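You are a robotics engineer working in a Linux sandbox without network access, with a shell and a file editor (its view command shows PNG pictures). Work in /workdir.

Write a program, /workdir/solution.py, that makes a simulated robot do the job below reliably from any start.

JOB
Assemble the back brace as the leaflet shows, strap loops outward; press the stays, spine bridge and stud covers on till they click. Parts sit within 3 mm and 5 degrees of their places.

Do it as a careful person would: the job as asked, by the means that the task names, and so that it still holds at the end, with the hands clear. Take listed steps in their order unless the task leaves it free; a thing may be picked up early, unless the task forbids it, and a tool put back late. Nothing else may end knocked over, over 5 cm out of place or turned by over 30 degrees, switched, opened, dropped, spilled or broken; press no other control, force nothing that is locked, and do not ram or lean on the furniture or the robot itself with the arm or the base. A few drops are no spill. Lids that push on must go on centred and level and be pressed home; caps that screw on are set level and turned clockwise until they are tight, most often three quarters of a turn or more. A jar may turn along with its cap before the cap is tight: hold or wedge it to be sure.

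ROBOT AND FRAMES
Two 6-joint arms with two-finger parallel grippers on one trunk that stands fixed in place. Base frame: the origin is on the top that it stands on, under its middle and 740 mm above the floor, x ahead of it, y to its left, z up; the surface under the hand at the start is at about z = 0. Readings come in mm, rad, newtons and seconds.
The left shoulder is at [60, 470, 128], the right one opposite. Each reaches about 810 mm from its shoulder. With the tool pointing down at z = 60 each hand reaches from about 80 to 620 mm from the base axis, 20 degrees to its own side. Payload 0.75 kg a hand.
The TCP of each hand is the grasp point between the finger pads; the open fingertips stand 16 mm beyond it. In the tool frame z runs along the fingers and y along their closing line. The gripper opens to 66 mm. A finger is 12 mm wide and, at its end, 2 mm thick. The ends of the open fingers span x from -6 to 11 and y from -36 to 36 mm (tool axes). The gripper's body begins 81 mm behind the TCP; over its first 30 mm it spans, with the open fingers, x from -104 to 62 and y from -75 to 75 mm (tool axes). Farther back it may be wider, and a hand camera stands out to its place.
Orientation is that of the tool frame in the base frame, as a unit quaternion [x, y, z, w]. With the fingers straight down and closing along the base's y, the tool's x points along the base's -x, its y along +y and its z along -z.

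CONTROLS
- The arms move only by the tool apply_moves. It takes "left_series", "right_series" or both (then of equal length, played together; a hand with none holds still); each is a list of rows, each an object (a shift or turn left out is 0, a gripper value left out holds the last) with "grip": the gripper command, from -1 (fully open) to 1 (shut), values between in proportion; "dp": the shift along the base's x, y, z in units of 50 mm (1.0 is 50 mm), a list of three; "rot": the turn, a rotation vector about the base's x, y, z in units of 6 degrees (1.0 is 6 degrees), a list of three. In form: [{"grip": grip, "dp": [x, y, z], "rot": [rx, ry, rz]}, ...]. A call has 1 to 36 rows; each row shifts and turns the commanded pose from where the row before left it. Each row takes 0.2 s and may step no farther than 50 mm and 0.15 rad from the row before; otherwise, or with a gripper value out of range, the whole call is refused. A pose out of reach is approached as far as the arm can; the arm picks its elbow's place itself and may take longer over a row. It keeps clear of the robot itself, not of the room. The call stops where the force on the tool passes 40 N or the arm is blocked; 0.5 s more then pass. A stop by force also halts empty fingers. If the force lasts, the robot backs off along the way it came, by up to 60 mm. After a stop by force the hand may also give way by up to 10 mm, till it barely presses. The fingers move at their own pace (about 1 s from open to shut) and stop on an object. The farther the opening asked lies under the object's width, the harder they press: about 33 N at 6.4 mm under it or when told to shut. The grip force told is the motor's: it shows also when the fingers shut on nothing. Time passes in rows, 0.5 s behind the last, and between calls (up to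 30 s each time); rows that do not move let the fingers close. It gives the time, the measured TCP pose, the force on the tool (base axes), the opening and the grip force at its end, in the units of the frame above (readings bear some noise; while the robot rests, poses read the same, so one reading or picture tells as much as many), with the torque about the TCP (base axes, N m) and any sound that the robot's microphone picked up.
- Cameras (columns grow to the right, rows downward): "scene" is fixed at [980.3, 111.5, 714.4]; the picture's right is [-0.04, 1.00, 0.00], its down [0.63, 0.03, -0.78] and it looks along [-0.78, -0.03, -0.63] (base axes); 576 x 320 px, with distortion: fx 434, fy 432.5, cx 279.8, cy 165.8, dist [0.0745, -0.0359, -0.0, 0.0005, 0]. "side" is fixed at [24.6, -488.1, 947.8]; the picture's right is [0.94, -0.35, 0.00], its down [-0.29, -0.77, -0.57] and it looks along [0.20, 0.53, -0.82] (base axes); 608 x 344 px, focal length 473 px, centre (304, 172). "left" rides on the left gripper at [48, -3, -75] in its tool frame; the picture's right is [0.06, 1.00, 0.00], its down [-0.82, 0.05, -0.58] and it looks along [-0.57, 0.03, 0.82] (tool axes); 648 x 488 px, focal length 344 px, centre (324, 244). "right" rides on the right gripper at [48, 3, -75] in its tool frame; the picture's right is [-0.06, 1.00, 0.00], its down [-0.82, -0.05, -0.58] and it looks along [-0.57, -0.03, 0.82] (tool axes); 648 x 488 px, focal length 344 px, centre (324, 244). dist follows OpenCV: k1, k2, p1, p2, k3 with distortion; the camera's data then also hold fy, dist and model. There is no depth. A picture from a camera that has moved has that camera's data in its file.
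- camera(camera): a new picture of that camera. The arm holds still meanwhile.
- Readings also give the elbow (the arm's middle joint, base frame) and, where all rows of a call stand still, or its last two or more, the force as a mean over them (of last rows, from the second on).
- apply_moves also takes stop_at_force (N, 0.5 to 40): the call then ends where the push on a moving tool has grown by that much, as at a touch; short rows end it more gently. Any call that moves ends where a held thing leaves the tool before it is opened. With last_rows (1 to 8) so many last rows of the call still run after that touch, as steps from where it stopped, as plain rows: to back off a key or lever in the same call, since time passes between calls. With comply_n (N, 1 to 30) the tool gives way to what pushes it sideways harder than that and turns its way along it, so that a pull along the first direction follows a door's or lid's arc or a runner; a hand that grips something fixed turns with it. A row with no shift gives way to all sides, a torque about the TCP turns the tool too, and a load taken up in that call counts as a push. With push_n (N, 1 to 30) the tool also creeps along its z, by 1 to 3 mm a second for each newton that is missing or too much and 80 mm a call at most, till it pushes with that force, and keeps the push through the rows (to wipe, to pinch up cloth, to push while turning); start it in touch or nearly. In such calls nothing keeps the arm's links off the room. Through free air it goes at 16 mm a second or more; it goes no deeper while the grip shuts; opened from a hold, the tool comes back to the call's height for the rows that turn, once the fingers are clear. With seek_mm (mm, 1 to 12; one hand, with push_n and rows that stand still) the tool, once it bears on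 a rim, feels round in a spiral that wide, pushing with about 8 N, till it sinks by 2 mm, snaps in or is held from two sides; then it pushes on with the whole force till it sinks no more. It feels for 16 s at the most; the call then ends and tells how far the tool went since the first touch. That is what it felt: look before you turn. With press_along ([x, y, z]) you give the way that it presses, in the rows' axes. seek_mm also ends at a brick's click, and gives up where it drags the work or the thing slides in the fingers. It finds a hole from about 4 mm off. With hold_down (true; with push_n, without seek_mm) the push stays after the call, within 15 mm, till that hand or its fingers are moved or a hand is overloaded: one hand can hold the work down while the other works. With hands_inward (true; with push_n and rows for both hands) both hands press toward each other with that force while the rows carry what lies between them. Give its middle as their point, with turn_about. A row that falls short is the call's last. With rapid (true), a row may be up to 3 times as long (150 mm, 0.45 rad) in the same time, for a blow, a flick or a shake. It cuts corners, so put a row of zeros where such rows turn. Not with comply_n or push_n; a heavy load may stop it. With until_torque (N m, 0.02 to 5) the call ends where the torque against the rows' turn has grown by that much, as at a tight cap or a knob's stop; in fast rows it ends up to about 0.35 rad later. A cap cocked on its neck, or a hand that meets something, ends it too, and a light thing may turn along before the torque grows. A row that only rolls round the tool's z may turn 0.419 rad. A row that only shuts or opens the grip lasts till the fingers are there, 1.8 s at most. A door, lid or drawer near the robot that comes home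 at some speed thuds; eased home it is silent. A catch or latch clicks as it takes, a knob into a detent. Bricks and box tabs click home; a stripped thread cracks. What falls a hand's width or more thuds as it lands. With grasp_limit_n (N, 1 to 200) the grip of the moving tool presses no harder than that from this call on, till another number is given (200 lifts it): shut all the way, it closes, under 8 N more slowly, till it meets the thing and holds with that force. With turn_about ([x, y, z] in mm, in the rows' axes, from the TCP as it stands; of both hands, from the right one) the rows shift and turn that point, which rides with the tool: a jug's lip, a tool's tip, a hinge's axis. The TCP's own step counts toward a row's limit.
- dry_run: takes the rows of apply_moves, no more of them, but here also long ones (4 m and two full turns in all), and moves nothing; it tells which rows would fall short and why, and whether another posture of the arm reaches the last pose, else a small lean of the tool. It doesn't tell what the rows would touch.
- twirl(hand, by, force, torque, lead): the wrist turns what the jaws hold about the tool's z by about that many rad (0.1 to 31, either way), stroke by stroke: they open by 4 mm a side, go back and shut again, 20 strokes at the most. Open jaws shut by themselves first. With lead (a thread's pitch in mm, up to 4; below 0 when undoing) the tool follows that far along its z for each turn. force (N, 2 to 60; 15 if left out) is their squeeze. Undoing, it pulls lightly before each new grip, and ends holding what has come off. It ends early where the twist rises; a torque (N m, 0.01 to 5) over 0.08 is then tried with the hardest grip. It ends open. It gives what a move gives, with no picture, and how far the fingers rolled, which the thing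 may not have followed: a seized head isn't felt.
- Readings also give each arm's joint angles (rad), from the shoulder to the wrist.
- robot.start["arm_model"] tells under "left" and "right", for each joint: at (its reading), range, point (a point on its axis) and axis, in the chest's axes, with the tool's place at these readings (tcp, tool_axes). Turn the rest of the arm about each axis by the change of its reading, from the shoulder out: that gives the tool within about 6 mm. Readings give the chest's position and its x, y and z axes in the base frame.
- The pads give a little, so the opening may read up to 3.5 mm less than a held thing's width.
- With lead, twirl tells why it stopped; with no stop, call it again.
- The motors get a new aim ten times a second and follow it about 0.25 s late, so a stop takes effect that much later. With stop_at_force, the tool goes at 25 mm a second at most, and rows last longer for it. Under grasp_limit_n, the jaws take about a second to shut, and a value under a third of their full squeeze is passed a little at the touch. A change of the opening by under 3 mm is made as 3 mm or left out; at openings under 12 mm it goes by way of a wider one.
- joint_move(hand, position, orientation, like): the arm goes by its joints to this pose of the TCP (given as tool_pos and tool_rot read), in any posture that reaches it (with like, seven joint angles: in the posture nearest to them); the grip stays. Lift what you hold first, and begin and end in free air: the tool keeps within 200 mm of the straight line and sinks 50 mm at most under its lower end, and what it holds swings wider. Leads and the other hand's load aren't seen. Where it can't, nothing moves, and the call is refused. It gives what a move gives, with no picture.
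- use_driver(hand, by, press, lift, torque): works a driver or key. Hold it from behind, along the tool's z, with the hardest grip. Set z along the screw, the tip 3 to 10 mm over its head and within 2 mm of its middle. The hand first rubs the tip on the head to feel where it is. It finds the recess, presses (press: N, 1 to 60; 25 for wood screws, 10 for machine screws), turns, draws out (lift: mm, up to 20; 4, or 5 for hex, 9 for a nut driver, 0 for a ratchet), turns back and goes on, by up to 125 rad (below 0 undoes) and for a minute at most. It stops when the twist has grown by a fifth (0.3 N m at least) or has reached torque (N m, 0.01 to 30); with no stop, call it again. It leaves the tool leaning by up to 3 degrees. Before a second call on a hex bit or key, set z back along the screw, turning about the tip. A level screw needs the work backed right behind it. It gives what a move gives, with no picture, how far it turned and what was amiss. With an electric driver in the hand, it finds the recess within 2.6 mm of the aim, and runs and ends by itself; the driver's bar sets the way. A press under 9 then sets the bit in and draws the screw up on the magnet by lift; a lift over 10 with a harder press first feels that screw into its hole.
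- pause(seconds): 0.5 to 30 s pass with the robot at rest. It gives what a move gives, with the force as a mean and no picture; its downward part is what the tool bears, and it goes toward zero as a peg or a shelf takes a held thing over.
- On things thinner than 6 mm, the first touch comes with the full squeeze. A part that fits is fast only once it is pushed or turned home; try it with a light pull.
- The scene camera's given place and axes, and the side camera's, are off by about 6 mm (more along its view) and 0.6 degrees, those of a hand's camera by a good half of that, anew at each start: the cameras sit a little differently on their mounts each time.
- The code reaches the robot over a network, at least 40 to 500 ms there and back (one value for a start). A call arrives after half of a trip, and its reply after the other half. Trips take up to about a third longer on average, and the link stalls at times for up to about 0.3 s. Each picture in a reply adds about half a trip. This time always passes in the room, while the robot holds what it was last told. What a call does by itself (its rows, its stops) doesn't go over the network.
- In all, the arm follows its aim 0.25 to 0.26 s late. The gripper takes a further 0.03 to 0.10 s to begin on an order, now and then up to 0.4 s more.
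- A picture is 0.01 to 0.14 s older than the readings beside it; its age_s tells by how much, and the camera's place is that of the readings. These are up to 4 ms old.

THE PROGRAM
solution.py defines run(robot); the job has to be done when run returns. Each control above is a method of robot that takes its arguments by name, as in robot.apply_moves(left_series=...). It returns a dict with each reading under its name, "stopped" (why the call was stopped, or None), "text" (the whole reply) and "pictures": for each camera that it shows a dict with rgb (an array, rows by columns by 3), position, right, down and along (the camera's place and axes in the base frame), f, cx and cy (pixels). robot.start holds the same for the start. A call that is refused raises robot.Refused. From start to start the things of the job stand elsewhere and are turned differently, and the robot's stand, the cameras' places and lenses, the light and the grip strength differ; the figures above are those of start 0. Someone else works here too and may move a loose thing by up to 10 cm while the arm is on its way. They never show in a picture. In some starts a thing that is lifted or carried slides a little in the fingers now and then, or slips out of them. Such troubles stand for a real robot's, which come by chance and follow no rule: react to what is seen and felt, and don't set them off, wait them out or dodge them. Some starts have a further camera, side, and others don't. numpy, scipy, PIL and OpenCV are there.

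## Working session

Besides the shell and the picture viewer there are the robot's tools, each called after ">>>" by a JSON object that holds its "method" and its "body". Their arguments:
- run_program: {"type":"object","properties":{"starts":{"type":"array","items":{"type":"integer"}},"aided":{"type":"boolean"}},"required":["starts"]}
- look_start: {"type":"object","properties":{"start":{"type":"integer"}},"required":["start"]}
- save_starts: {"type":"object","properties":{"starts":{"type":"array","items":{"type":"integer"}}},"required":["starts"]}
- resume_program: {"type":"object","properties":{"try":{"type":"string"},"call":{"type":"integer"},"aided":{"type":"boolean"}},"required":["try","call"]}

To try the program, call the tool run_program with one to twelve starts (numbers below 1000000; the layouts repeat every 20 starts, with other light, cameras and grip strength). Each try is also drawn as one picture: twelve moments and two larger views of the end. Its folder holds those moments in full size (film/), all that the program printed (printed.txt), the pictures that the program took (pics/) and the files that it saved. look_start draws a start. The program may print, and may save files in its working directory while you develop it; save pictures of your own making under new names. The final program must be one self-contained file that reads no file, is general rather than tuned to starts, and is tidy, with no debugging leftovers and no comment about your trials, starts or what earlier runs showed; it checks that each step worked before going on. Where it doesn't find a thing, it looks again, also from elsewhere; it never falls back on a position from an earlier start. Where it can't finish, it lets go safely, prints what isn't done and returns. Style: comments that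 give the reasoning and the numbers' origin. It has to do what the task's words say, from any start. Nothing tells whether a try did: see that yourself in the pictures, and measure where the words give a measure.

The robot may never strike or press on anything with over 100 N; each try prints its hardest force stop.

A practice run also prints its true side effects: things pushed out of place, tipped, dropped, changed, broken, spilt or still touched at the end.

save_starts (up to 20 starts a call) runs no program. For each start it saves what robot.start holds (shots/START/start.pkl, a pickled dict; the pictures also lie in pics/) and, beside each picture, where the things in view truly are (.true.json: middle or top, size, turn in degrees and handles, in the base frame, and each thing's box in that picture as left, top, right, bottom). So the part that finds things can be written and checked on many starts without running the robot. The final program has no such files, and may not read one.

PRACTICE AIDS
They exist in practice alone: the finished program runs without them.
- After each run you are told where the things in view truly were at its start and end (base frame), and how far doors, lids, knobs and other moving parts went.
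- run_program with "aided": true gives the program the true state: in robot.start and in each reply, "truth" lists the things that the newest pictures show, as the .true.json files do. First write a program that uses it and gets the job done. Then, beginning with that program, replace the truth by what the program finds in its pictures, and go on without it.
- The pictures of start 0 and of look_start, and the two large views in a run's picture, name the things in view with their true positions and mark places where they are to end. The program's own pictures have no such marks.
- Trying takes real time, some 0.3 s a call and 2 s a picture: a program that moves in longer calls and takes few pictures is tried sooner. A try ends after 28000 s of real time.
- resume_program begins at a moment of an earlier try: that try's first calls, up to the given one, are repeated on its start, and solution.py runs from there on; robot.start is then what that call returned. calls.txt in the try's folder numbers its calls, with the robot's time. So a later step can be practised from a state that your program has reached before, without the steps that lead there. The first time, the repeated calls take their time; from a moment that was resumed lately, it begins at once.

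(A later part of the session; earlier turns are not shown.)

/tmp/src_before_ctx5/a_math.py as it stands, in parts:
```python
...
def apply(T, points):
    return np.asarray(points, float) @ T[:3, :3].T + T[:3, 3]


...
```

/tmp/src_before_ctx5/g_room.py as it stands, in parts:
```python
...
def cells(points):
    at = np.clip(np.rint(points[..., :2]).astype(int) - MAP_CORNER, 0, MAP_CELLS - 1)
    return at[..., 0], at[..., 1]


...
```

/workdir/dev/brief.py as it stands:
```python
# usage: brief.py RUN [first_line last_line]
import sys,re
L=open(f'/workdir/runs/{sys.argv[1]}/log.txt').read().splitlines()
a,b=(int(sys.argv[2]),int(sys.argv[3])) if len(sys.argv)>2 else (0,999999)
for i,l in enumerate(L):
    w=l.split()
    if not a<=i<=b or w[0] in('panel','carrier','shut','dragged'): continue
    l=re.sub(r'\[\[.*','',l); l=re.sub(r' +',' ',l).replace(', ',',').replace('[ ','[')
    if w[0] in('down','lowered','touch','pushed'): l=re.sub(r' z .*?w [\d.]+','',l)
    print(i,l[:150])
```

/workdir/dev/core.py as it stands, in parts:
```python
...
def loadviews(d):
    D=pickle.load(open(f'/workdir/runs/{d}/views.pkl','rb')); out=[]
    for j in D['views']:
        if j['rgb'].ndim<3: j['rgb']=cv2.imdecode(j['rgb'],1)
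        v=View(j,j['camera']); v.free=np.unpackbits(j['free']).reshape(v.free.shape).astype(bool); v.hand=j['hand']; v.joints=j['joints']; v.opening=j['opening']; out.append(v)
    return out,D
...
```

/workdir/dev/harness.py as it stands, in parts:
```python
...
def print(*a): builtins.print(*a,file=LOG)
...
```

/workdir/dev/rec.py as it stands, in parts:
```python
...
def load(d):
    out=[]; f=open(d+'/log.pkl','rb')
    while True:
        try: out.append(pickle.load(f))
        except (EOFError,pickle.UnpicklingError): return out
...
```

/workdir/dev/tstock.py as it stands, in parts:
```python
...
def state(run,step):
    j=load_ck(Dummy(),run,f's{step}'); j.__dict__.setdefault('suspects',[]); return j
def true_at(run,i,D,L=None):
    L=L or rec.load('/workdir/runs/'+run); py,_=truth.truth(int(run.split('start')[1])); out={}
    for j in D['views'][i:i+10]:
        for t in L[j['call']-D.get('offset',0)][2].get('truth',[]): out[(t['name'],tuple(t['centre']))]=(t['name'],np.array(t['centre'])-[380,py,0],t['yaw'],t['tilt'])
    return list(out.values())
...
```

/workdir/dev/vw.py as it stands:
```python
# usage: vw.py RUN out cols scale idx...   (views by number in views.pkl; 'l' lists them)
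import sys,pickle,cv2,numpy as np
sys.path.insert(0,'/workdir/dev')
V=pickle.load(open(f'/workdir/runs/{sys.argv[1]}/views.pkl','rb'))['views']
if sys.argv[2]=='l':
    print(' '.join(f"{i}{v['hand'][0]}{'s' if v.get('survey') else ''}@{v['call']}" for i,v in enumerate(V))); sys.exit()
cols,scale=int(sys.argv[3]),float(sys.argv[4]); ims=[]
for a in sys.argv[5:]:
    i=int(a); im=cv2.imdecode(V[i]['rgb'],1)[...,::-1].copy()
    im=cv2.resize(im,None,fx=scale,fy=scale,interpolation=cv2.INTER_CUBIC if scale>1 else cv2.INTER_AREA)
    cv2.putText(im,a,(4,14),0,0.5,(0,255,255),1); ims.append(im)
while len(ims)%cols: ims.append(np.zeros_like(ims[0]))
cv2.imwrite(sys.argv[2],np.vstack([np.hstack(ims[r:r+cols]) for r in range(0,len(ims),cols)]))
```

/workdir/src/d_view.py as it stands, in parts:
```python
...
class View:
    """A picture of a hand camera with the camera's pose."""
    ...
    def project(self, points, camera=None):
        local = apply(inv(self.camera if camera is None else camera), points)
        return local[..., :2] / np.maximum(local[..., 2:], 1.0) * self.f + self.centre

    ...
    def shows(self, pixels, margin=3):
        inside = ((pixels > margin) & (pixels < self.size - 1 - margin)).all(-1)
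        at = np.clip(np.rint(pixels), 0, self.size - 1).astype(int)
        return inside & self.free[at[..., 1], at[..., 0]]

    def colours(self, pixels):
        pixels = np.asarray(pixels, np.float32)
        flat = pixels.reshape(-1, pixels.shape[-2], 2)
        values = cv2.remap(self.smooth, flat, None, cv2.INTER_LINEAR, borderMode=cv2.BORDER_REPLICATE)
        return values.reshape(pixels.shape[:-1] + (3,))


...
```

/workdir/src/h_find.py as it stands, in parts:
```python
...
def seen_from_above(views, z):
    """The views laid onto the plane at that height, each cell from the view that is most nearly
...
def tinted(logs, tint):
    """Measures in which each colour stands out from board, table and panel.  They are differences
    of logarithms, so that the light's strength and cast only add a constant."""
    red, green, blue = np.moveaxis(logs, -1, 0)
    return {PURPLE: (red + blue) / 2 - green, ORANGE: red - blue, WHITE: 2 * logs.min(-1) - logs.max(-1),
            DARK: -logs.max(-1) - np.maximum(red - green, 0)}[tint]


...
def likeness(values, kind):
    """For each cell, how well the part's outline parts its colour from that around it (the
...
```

View /tmp/m.png

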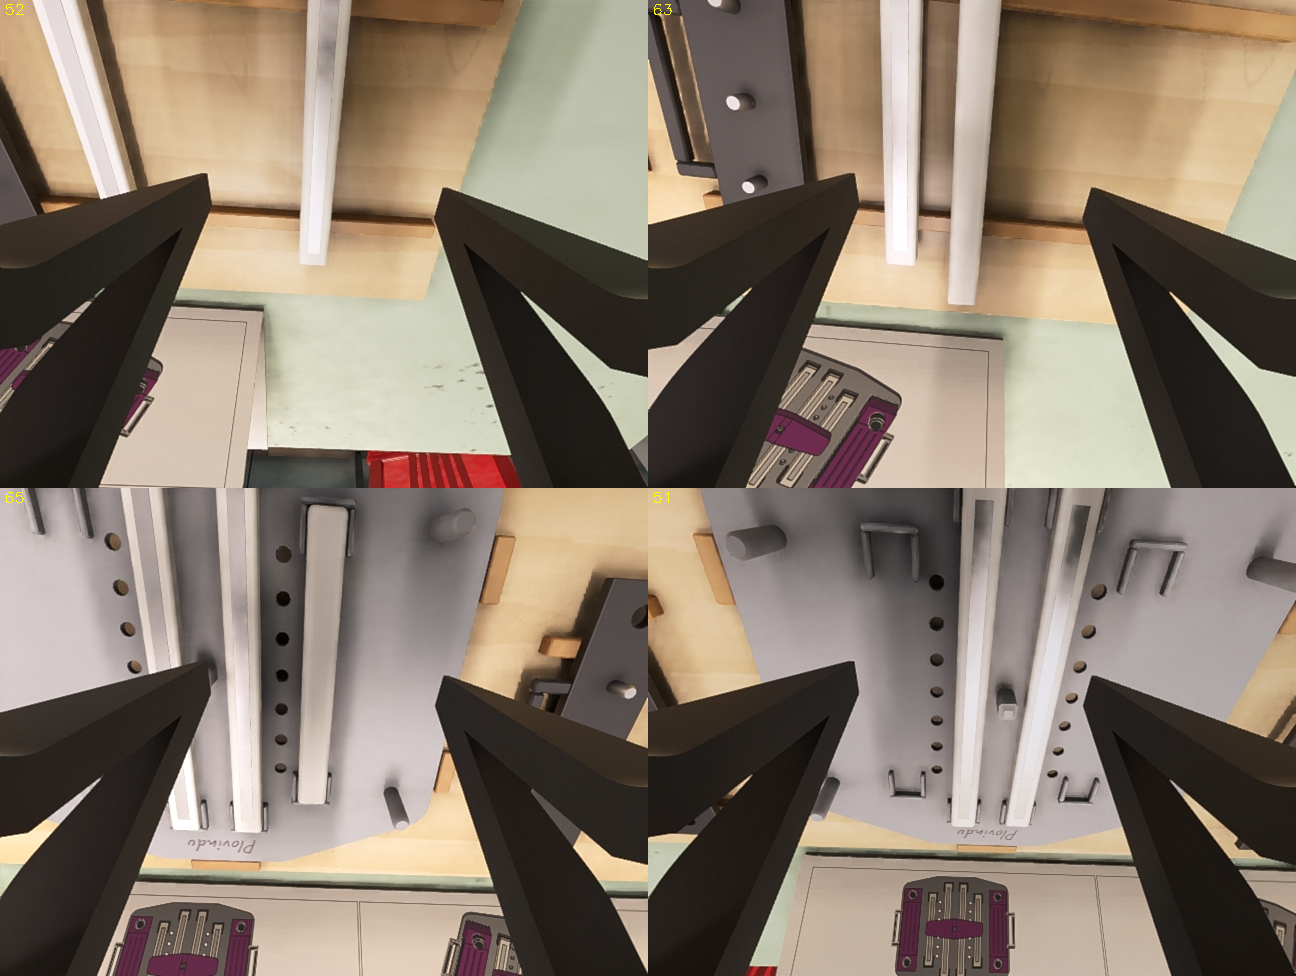

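```bash
cd /workdir; python dev/brief.py 031_start13 | cut -c1-170 | head -14; python dev/brief.py 031_start15 | cut -c1-170 | sed -n 10,40p;  python dev/brief.py 031_start16 | cut -c1-170 | tail -32; cat dev/tstock.py
```

```text
0  stock 19 of 19 [('pley',-236,-297,0,0),('pley',-247,-115,0,0),('pley',-149,-177,9,0),('pley',-212,46,0,0),('sdge',-155,0,16,0),('sver',-120,251,9,0),
1 0 long stay [24. 366. 17.] ('left',(-22,2.5,0,0),3.3,True)
2  lying #24 190 1.0 1.0 [0.9 -0.6 0.1 0. -0.1 -0.1] z 17.4
3  down @65 [2. -0.1 0.9] 
5 Step 1: the left arm was stopped: injected.
6  stock 19 of 19 [('pley',-237,-296,0,0),('pley',-247,-115,0,0),('pley',-149,-177,9,0),('pley',-212,46,0,0),('sdge',-155,0,16,0),('sver',-120,251,9,0),
7 0 long stay [23. 72. 18.] ('left',(-22,2.5,0,0),3.8,True)
8  lying #35 99 0.95 0.41 [3.8 -4.2 -4.2 -12. -0.2 -0.1] z 13.1
9  down @106 [-0.2 -1.5 0.3] 
11 Step 1: the long stay is not between the fingers.
12  stock 19 of 19 [('pley',-236,-296,0,0),('pley',-247,-115,0,0),('pley',-149,-177,8,0),('pley',-212,46,0,0),('sdge',-155,0,16,0),('sver',-120,251,9,0),
13 0 long stay [22. 72. 18.] ('left',(36,2.5,0,0),4.7,True)
14  lying #46 71 0.96 0.86 [1.1 4.2 -4. 13.7 -0.2 0. ] z 13.0
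15  down @142 [-0.2 0.3 0.1] 
10  down @111 [0.4 -0.7 -0.7] 
12  held #36 127 0.8 0.47 [-0.3 0.4 0.1 0.1 0. 0.3] z 42.3
14  lowered 1.5 @127 
15  seated #37 150 1.0 1.0 [0.4 -0.5 1.2 0.1 -0.2 0.2] z 14.2
16  touch right (0,9.0,0,10) 0.5 @149 
17  pushed @151 [-0.3 0.6 0.8] snap 
18 1 long stay [63. 145. 20.] ('left',(-48,2.5,0,34),8.9,True)
19  lying #38 138 1.0 1.0 [0. -0.4 -0.4 0.2 -0.4 0. ] z 19.6
20  down @164 [-0.9 -0.5 -0.4] 
22  travel 80 False @165 z 33.8 F [0. 1. 1.] w 12.9 
23 Step 2: the left arm was stopped: injected.
24  stock 17 of 18 []
25  stock 17 of 18 []
26  stock 17 of 18 []
27 Step 2: no long stay is to be seen.
28  stock 17 of 18 []
29  stock 18 of 18 [('ltay',90,12,20,0)]
30 1 long stay [90. 12. 20.] ('right',(-48,2.5,0,26),6.0,True)
31  lying #89 85 0.61 0.0 [0. -0.2 0. -0. -0. 0. ] z 20.3
32 Step 2: the long stay is no longer where it was.
33  stock 17 of 18 []
34  stock 17 of 18 []
35  stock 17 of 18 []
36 Step 2: no long stay is to be seen.
37  stock 17 of 18 []
38  stock 17 of 18 []
39  stock 17 of 18 []
40 Step 2: no long stay is to be seen.
41  stock 17 of 18 []
42  stock 17 of 18 []
43  stock 17 of 18 []
87 Step 4: the short stay is not between the fingers.
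88  stock 16 of 16 [('stay',-219,68,2,8)]
89 3 short stay [-219. 68. 2.] ('right',(-15,2.5,0,10),3.7,True)
90  lying #135 78 0.95 0.66 [-2.9 0.3 -0.3 0. 0.9 4.8] z 1.0
91  down @589 [0.4 2.1 -0.7] 
92  down @595 [-0.2 -0.3 0.3] 
94 Step 4: the short stay is not between the fingers.
95  stock 16 of 16 [('stay',-221,69,1,8)]
96 3 short stay [-221. 69. 1.] ('right',(15,2.5,0,0),3.3,True)
97  lying #146 67 0.94 0.73 [0.7 0.8 -0.9 5.9 5.2 2.7] z 0.2
98  down @632 [-0.8 0.1 0.3] 
100 Step 4: the short stay is not between the fingers.
101  stock 16 of 16 [('stay',-224,66,0,0)]
102 3 short stay [-224. 66. 0.] ('right',(0,2.5,0,0),3.4,True)
103  lying #157 145 0.5 0.01 [3.3 -0.5 -0.1 0.1 -0.1 0. ] z 0.1
104 Step 4: the short stay is no longer where it was.
105  stock 16 of 16 [('stay',-223,66,0,0)]
106 3 short stay [-223. 66. 0.] ('right',(-30,2.5,0,-10),4.6,True)
107  lying #168 179 0.49 0.01 [-0.9 0. -0.2 0.2 -0.1 -0. ] z -0.0
108 Step 4: the short stay is no longer where it was.
109  stock 16 of 16 [('stay',-224,66,0,0)]
110 3 short stay [-224. 66. 0.] ('right',(-15,2.5,0,-10),4.6,True)
111  lying #179 166 0.5 0.01 [3.4 -0.1 -0.1 0.2 -0.2 0.1] z 0.1
112 Step 4: the short stay is no longer where it was.
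113  stock 16 of 16 [('stay',-219,64,3,27)]
114 3 short stay [-219. 64. 3.] ('right',(-30,4.8,0,26),11.5,True)
115  travel 180 True @743 z 245.1 F [3. 1. 3.] w 65.9 
116  lying #190 142 0.86 0.25 [-1.5 2.9 -1.8 27.2 -2.5 -2. ] z -0.1
117 Step 4: the short stay is no longer where it was.
118 GIVING UP step 4 failed eight times
119 Not fitted: short stay (step 4),spine bridge (step 5),pulley carrier (step 6),pulley carrier (step 7),pulley (step 8),pulley (step 9),pulley (step 10)
120 done 3 cpu 192 MB 342
# usage: tstock.py RUN step first_view [drop index of loose to forget]
import sys,time; sys.path.insert(0,'/workdir/dev')
from harness import *
import core,rec,truth
class Dummy: n=0
def state(run,step):
    j=load_ck(Dummy(),run,f's{step}'); j.__dict__.setdefault('suspects',[]); return j
def true_at(run,i,D,L=None):
    L=L or rec.load('/workdir/runs/'+run); py,_=truth.truth(int(run.split('start')[1])); out={}
    for j in D['views'][i:i+10]:
        for t in L[j['call']-D.get('offset',0)][2].get('truth',[]): out[(t['name'],tuple(t['centre']))]=(t['name'],np.array(t['centre'])-[380,py,0],t['yaw'],t['tilt'])
    return list(out.values())
if __name__=='__main__':
    run,step,i=sys.argv[1],int(sys.argv[2]),int(sys.argv[3])
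    core.self_debug=lambda k,p,s,f,S: print('   ',k.name,p[:2],round(float(s),2),f.count,round(f.support,2),round(f.weakest,2),f.pose[:3,3].round(),round(yaw_of(f.pose)/DEG),round(tilt_of(f.pose)/DEG))
    job=state(run,step); vs,D=loadviews(run); t=time.time()
    job.take_stock(vs[i:i+10]); print(round(time.time()-t),'s')
    print([t for t in true_at(run,i,D) if t[3] or np.abs(t[1][:2]).max()<140])
```

```bash
cd /workdir; python dev/vw.py 031_start13 /tmp/a.png 2 0.8 35 46; python dev/vw.py 031_start15 /tmp/b.png 2 0.8 39 44;  python dev/vw.py 031_start16 /tmp/c.png 2 0.8 135 157; python -c "
import cv2,numpy as np
cv2.imwrite('/tmp/m.png',np.vstack([cv2.imread(f'/tmp/{n}.png') for n in 'abc']))"
```

```text
(no output)
```

View /tmp/m.png

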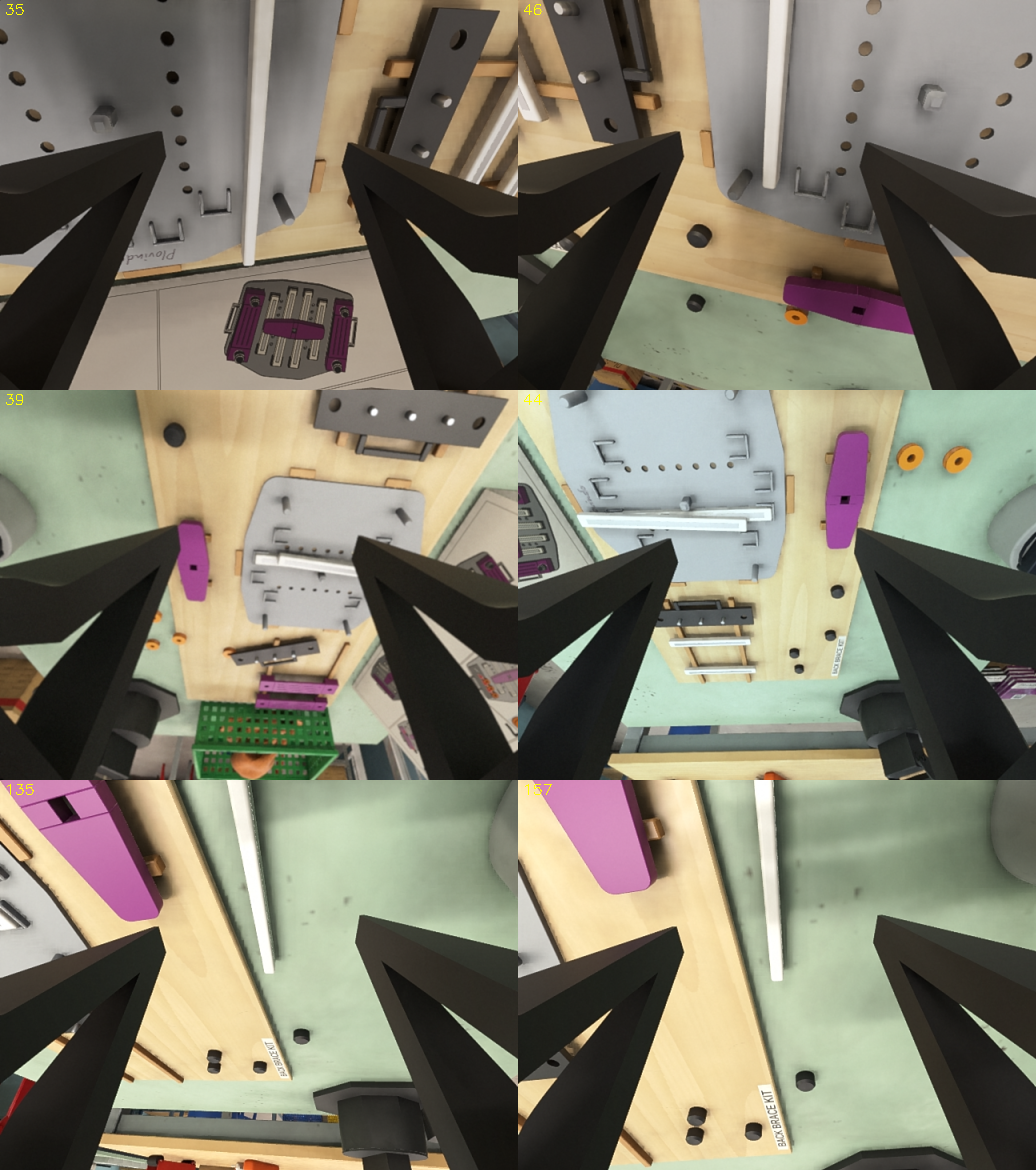

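```bash
cd /workdir; cat dev/exp.py | head -60; ls runs | tr '\n' ' '; du -sh runs
```

```text
from core import *
from rec import Rec,checkpoint,restore
import models
np.set_printoptions(precision=2,suppress=True,linewidth=200)
KEPT=[]
def keep(v): return dict(rgb=v.rgb,hand=v.arm.hand,joints=v.joints,opening=v.opening,f=v.f,cx=v.centre[0]+.5,cy=v.centre[1]+.5,camera=v.arm.camera(v.joints)[0],free=np.packbits(v.free),tool=v.arm.tool(v.joints))
def look(a,**extra):
    v=a.look(); KEPT.append(dict(keep(v),**extra)); pickle.dump(dict(views=KEPT),open('views.pkl','wb')); return v
def go(a,T,**k):
    q=a.solve(T)
    if q is None: print('unreachable',a.hand,T[:3,3],a.stretch(T)); q=a.solve(T,a.joints)
    return a.follow([q],**k)
def park(a): go(a,a.base@pose((230,a.side*400,260),leaning(-a.side*20*DEG)))
def grip_pose(x,height,yaw,pitch):
    R=leaning(yaw,pitch); return pose(np.array([x,0,height+4.9*abs(np.sin(pitch))])-R@TIP,R)
def tip(a): return apply(a.tool(),TIP)
def say(a,t): print(t,tip(a),'F',a.force.round(1),'w',a.opening,a.reply[a.hand+'_grip_force'],a.reply['stopped'] or '',[ (k,v) for k,v in a.reply.items() if 'sound' in k or 'hear' in k])
def jaws(a,w,**k): 
    a.asked_opening=w; a.note(a.robot.apply_moves(**{a.hand+'_series':[{'grip':1-2*w/66}]},**k))
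def pose6(T): return np.r_[T[:3,3],rotvec(T[:3,:3])/DEG]
002_start1 003_start0 004_start0 004_start6 005_start0 006_start0 007_start0 008_start0 009_start0 010_start0 011_start0 012_start3 013_start0 014_start0 015_start0 015_start12 015_start13 015_start6 016_start0 017_start0 018_start0 019_start0 020_start0 021_start0 022_start0 023_start1 023_start10 023_start3 023_start5 024_start1 024_start11 024_start14 024_start17 024_start3 024_start5 025_start14 026_start14 027_start1 027_start11 027_start3 028_start3 029_start11 029_start2 029_start4 029_start5 030_start6 030_start7 030_start8 030_start9 031_start12 031_start13 031_start15 031_start16 3.6G	runs
```

```bash
cd /workdir; cat dev/core.py; df -h /workdir | tail -1; cat > dev/tinlay.py <<'EOF'
import sys,glob; sys.path.insert(0,'/workdir/dev')
from harness import *
def mk(j):
    v=View(dict(rgb=cv2.imdecode(j['rgb'],1),f=j['f'],cx=j['cx'],cy=j['cy']),j['camera']); v.free=np.unpackbits(j['free'])[:v.free.size].reshape(v.free.shape).astype(bool); return v
def cases():
    for f in sorted(glob.glob('/workdir/runs/0[23]*/views.pkl')):
        run=f.split('/')[-2]
        if run<'023': continue
        V=pickle.load(open(f,'rb'))['views']
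        for i,j in enumerate(V):
            for what,T,T0 in j.get('fits',[]):
                if what in('lying','seated'):
                    name,_=min(j['bodies'],key=lambda b:np.linalg.norm(b[1][:3,3]-T0[:3,3]))
                    if 'stay' in name: yield run,i,what,name,T,j
if __name__=='__main__':
    C=list(cases()); pickle.dump(C,open('/tmp/staycases.pkl','wb')); print(len(C))
EOF
python dev/tinlay.py
cat > /tmp/t.py <<'EOF'
import sys; sys.path.insert(0,'/workdir/dev')
from tinlay import *
C=pickle.load(open('/tmp/staycases.pkl','rb')); ims=[]
for run,i,what,name,T,j in C:
    v=mk(j); L=168 if 'long' in name else 128
    x,y=np.meshgrid(np.arange(-86,86,1.0),np.arange(-9,9,0.5))
    px=v.project(apply(T,np.stack([x,y,0*x+8],-1)))
    im=(v.colours(px)*v.shows(px)[...,None]).clip(0,255).astype(np.uint8)[...,::-1].copy()
    im=np.vstack([np.zeros((11,im.shape[1],3),np.uint8),im]); cv2.putText(im,f'{len(ims)} {run[1:3]}_{run[9:]} {i} {what[0]}',(2,9),0,0.33,(0,255,255),1); ims.append(im)
while len(ims)%8: ims.append(0*ims[0])
cv2.imwrite('/tmp/m.png',np.vstack([np.hstack(ims[r:r+8]) for r in range(0,len(ims),8)]))
EOF
python /tmp/t.py
```

```text
import json
import glob,os
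for _f in [os.path.basename(p)[:-3] for p in sorted(glob.glob('/workdir/src/*.py'))]: exec(compile(open(f'/workdir/src/{_f}.py').read(),f'/workdir/src/{_f}.py','exec'))
def loadview(path):
    j=json.load(open(path[:-4]+'.json')); j['rgb']=cv2.imread(path)[:,:,::-1].copy()
    U,_,V=np.linalg.svd(np.array([j['right'],j['down'],j['along']]).T)
    v=View(j,pose(j['position'],U@V)); v.path=path; return v
def draw(view,fits,s=2):
    im=cv2.resize(view.rgb[:,:,::-1],None,fx=s,fy=s,interpolation=cv2.INTER_CUBIC)
    im[~cv2.resize(view.free.astype(np.uint8),None,fx=s,fy=s,interpolation=cv2.INTER_NEAREST).astype(bool),0]+=40
    for f in fits:
        if not f.count: continue
        k=0
        for v,e in f.sets:
            if v is view:
                for p,m in zip(e.pixel,f.miss[k:k+len(e)]):
                    cv2.circle(im,tuple(int(round(a)) for a in((p+0.5)*s-0.5)*16),16,(0,255,0) if abs(m)<0.6 else (255,255,0) if abs(m)<1.2 else (0,0,255),-1,cv2.LINE_AA,4)
            k+=len(e)
    return im
def nominal_mount(h):
    s=1 if h=='left' else -1
    return pose((47.9,-3*s,-74.5),rot(Z*-s*3.45*DEG)@rot(Y*-35*DEG)@np.array([[0,-1,0],[1,0,0],[0,0,1.]]))
def fit_mount(views,h,opening=66.):
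    M=nominal_mount(h); vs=[]
    import copy
    for v in views: u=copy.copy(v); u.camera=np.eye(4); vs.append(u)
    # tool pose in the camera frame
    T=inv(M); A=np.eye(6); t=T[:3,3]; A[:3,3:]=-np.array([[0,-t[2],t[1]],[t[2],0,-t[0]],[-t[1],t[0],0]])
    f=Fit(vs,[(finger_shape(opening),np.eye(4))],T,A@spread(2.2,2.2,4.5,.35,.35,.35)@A.T)
    return inv(f.pose),f
import pickle
def loadviews(d):
    D=pickle.load(open(f'/workdir/runs/{d}/views.pkl','rb')); out=[]
    for j in D['views']:
        if j['rgb'].ndim<3: j['rgb']=cv2.imdecode(j['rgb'],1)
        v=View(j,j['camera']); v.free=np.unpackbits(j['free']).reshape(v.free.shape).astype(bool); v.hand=j['hand']; v.joints=j['joints']; v.opening=j['opening']; out.append(v)
    return out,D
def topdown(views,z,x0=-380,x1=200,y0=-620,y1=620,s=1.0):
    """rows: x from far to near; columns: y from left to right (robot's view)"""
    xs=np.arange(x1,x0,-s); ys=np.arange(y1,y0,-s)
    P=np.stack([*np.meshgrid(xs,ys,indexing='ij'),np.full((len(xs),len(ys)),float(z))],-1)
    best=np.zeros(P.shape[:2]); im=np.zeros(P.shape,np.uint8)
    for v in views:
        px=v.project(P); d=P-v.camera[:3,3]; r=np.linalg.norm(d,axis=-1)
        w=v.shows(px)*(d@v.camera[:3,2]>20)*(-d[...,2]/r)**3
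        c=cv2.remap(v.rgb,px.astype(np.float32),None,cv2.INTER_LINEAR)
        m=w>best; im[m]=c[m]; best[m]=w[m]
    return im[:,:,::-1].copy()
def grid(im,x0,x1,y0,y1,s,step=20):
    for x in range(int(np.ceil(x0/step)*step),int(x1),step):
        r=int(round((x1-x)/s)); im[r,::4]=(255,0,0); cv2.putText(im,str(x),(1,r-2),0,.35,(200,0,0))
    for y in range(int(np.ceil(y0/step)*step)+step,int(y1),step):
        c=int(round((y1-y)/s)); im[::4,c]=(255,0,0); cv2.putText(im,str(y),(c+1,10),0,.35,(200,0,0))
    return im
/dev/vda        252G  5.3G   76G   7% /
184
```

View /tmp/m.png

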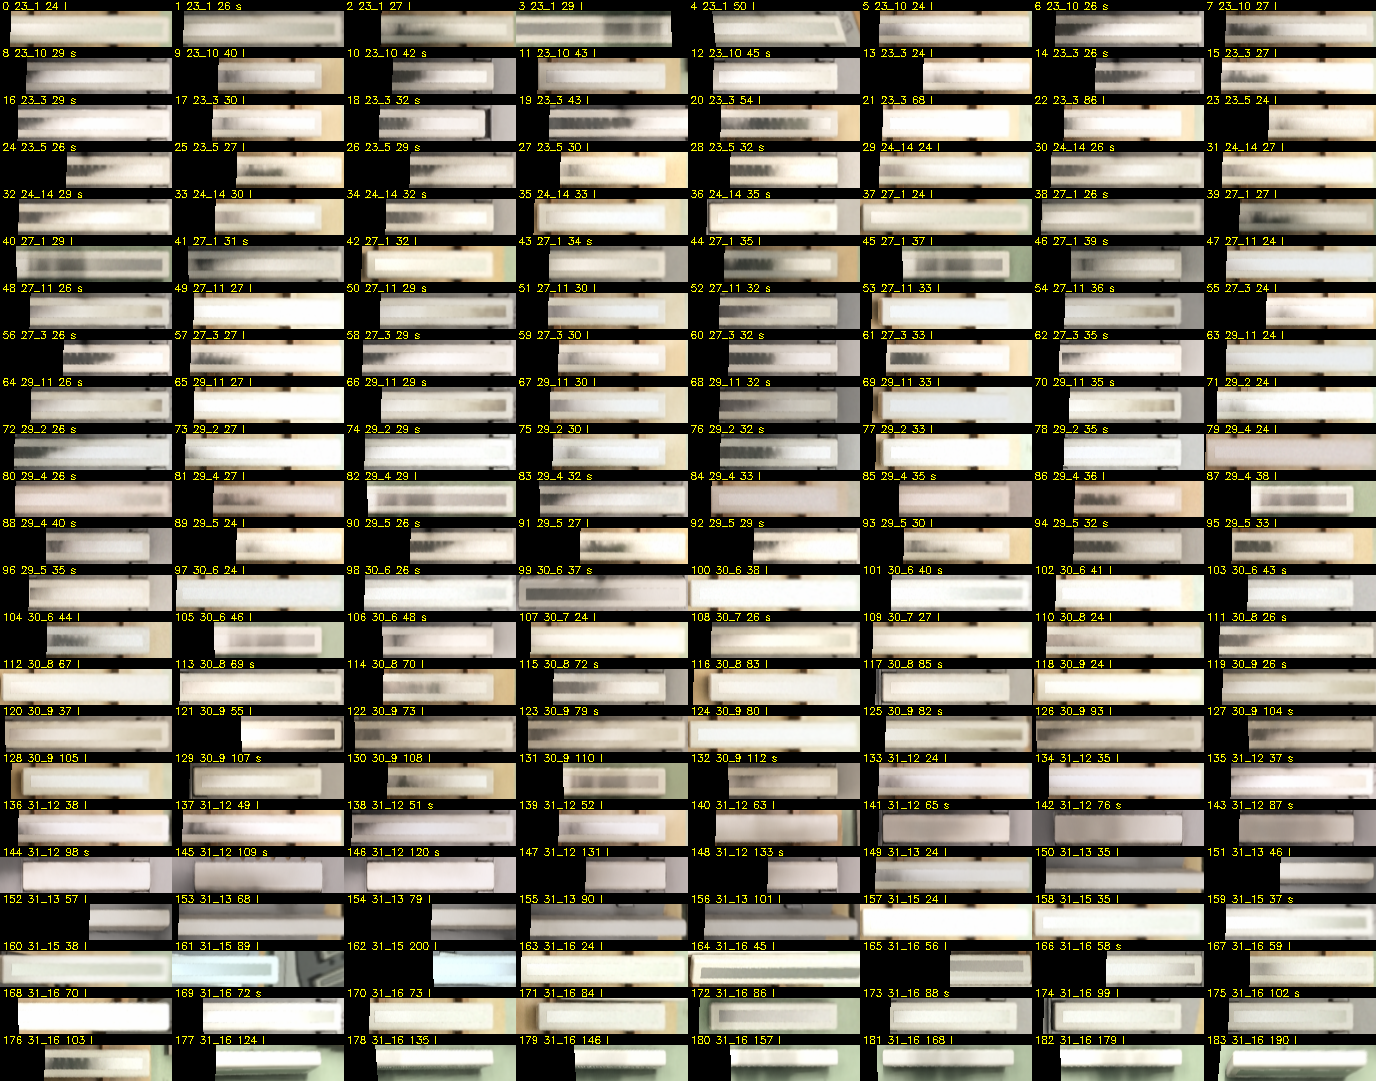

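```bash
cd /workdir; cp -r src /tmp/src_before_ctx6; cat > /tmp/t.py <<'EOF'
import sys; sys.path.insert(0,'/workdir/dev')
from tstock import *
run='031_start15'
job=state(run,1); vs,D=loadviews(run)
print([i for i,j in enumerate(D['views']) if j.get('survey')][:45])
print([t for t in true_at(run,39,D) if 'stay' in t[0]])
ims=[]
for first in (39,49,59):
    points,logs,source=seen_from_above(vs[first:first+10],15.)
    val=tinted(logs,WHITE); sc,yw=likeness(val,LONG_STAY)
    a,b=cells(np.array([-130,-100.])),cells(np.array([150,100.])); s=np.s_[a[0]//2:b[0]//2,a[1]//2:b[1]//2]
    ims.append(np.hstack([(np.exp(logs[s])-8).clip(0,255)[...,::-1],np.repeat(((val[s]-np.median(val))*200+80).clip(0,255)[...,None],3,2),np.repeat((sc[s]*100).clip(0,255)[...,None],3,2)]))
    print(sc[s].max(),points[s].reshape(-1,3)[sc[s].argmax()])
cv2.imwrite('/tmp/m.png',cv2.resize(np.vstack(ims[:2]).astype(np.uint8),None,fx=3,fy=3,interpolation=cv2.INTER_NEAREST))
EOF
python /tmp/t.py
```

```text
[7, 8, 9, 10, 11, 19, 20, 21, 22, 23, 25, 26, 27, 28, 29, 30, 31, 32, 33, 34, 39, 40, 41, 42, 43, 44, 45, 46, 47, 48, 49, 50, 51, 52, 53, 54, 55, 56, 57, 58, 59, 60, 61, 62, 63]
[('short stay', array([ 25., 321.,  21.]), -90.0, 0), ('long stay', array([26., 16., 25.]), -94.0, 0), ('long stay', array([ 1., 15., 17.]), -90.0, 0), ('short stay', array([ 25., 233.,  21.]), -90.0, 0)]
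1.741775 [34. 22. 15.]
1.4747199 [28. 24. 15.]
0.88971543 [100. -86.  15.]
```

View /tmp/m.png

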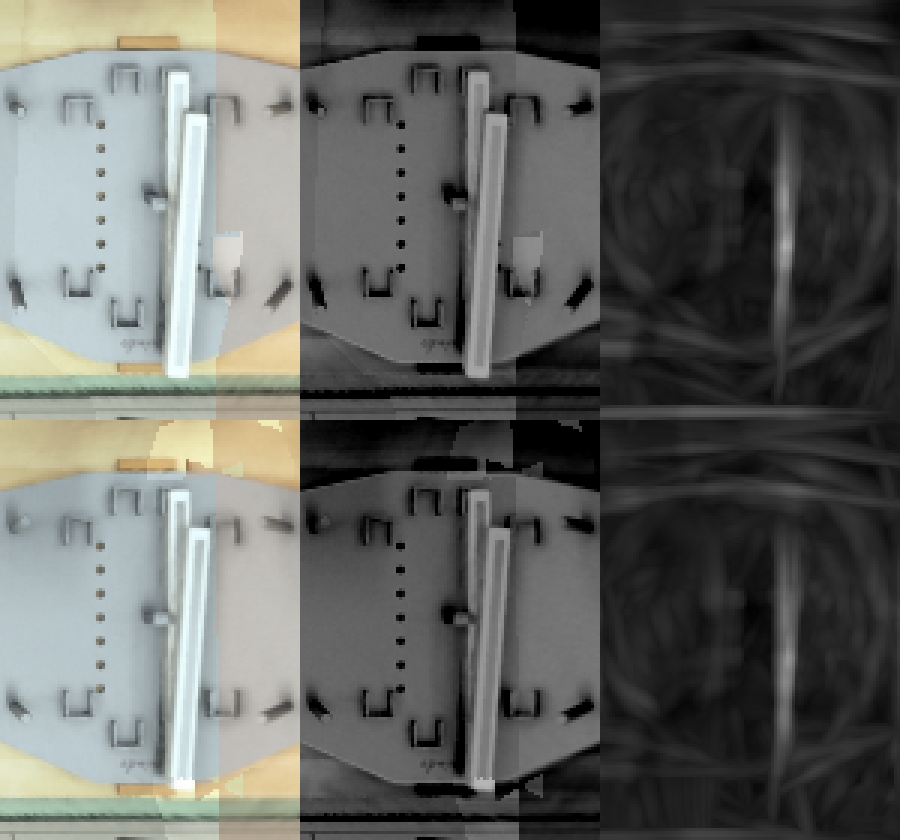

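```bash
cd /workdir; cat > /tmp/t.py <<'EOF'
import sys; sys.path.insert(0,'/workdir/dev')
from tinlay import *
C=pickle.load(open('/tmp/staycases.pkl','rb')); out=[]
for n,(run,i,what,name,T,j) in enumerate(C):
    v=mk(j); L=168 if 'long' in name else 128
    x,y=np.meshgrid(np.arange(10-L/2,L/2-10,1.0),[-4.4,-2.4,2.4,4.4])
    px=v.project(apply(T,np.stack([x,y,0*x+8],-1))); c=v.colours(px)[:,v.shows(px).all(0)]
    a=cv2.blur(c[1]-c[0],(1,9)); b=cv2.blur(c[2]-c[3],(1,9))
    m=np.sqrt(np.maximum(a*b,0)).max(1)
    dark=np.minimum(-a,-b).max(1)
    out.append((n,what[0],m.max(),m.mean(),dark.max()))
ud=range(140,149); skip=list(range(150,157))+list(range(177,184))
print('upside',[(o[0],round(float(o[2]),1),round(float(o[3]),1),round(float(o[4]),1)) for o in out if o[0] in ud])
for w in 'sl':
  for k in (2,4):
    print(w,k,[(o[0],round(float(o[k]),1)) for o in sorted([o for o in out if o[1]==w and o[0] not in ud and o[0] not in skip],key=lambda o:o[k])[:14]],sum(o[1]==w for o in out))
EOF
python /tmp/t.py
```

```text
upside [(140, 0.0, 0.0, -1.5), (141, 10.3, 5.9, 9.8), (142, 1.6, 0.4, 0.5), (143, 7.4, 5.1, 7.2), (144, 3.5, 0.3, 0.3), (145, 1.3, 0.2, 0.9), (146, 1.2, 0.1, 0.6), (147, 8.8, 3.1, 7.4), (148, 7.6, 3.9, 6.5)]
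s 2 [(117, 21.8), (36, 21.8), (169, 22.1), (98, 25.1), (113, 25.1), (78, 27.1), (103, 27.8), (101, 28.5), (175, 30.9), (74, 32.3), (173, 32.5), (85, 33.1), (80, 33.6), (166, 36.4)] 73
s 4 [(12, 2.4), (173, 4.1), (117, 5.2), (103, 7.2), (85, 7.8), (78, 8.4), (74, 10.7), (129, 12.6), (36, 15.4), (98, 16.7), (43, 17.0), (175, 17.7), (113, 18.3), (135, 20.1)] 73
l 2 [(168, 1.2), (157, 2.0), (162, 8.1), (100, 9.6), (112, 13.3), (97, 14.4), (165, 16.0), (102, 16.9), (79, 17.8), (116, 18.4), (163, 18.9), (69, 19.8), (77, 20.4), (71, 20.4)] 111
l 4 [(128, -6.3), (124, -1.1), (47, -1.0), (63, -0.9), (112, -0.5), (84, -0.2), (109, -0.2), (79, 0.1), (118, 0.1), (116, 0.2), (65, 0.2), (49, 0.3), (102, 0.3), (97, 0.3)] 111
```

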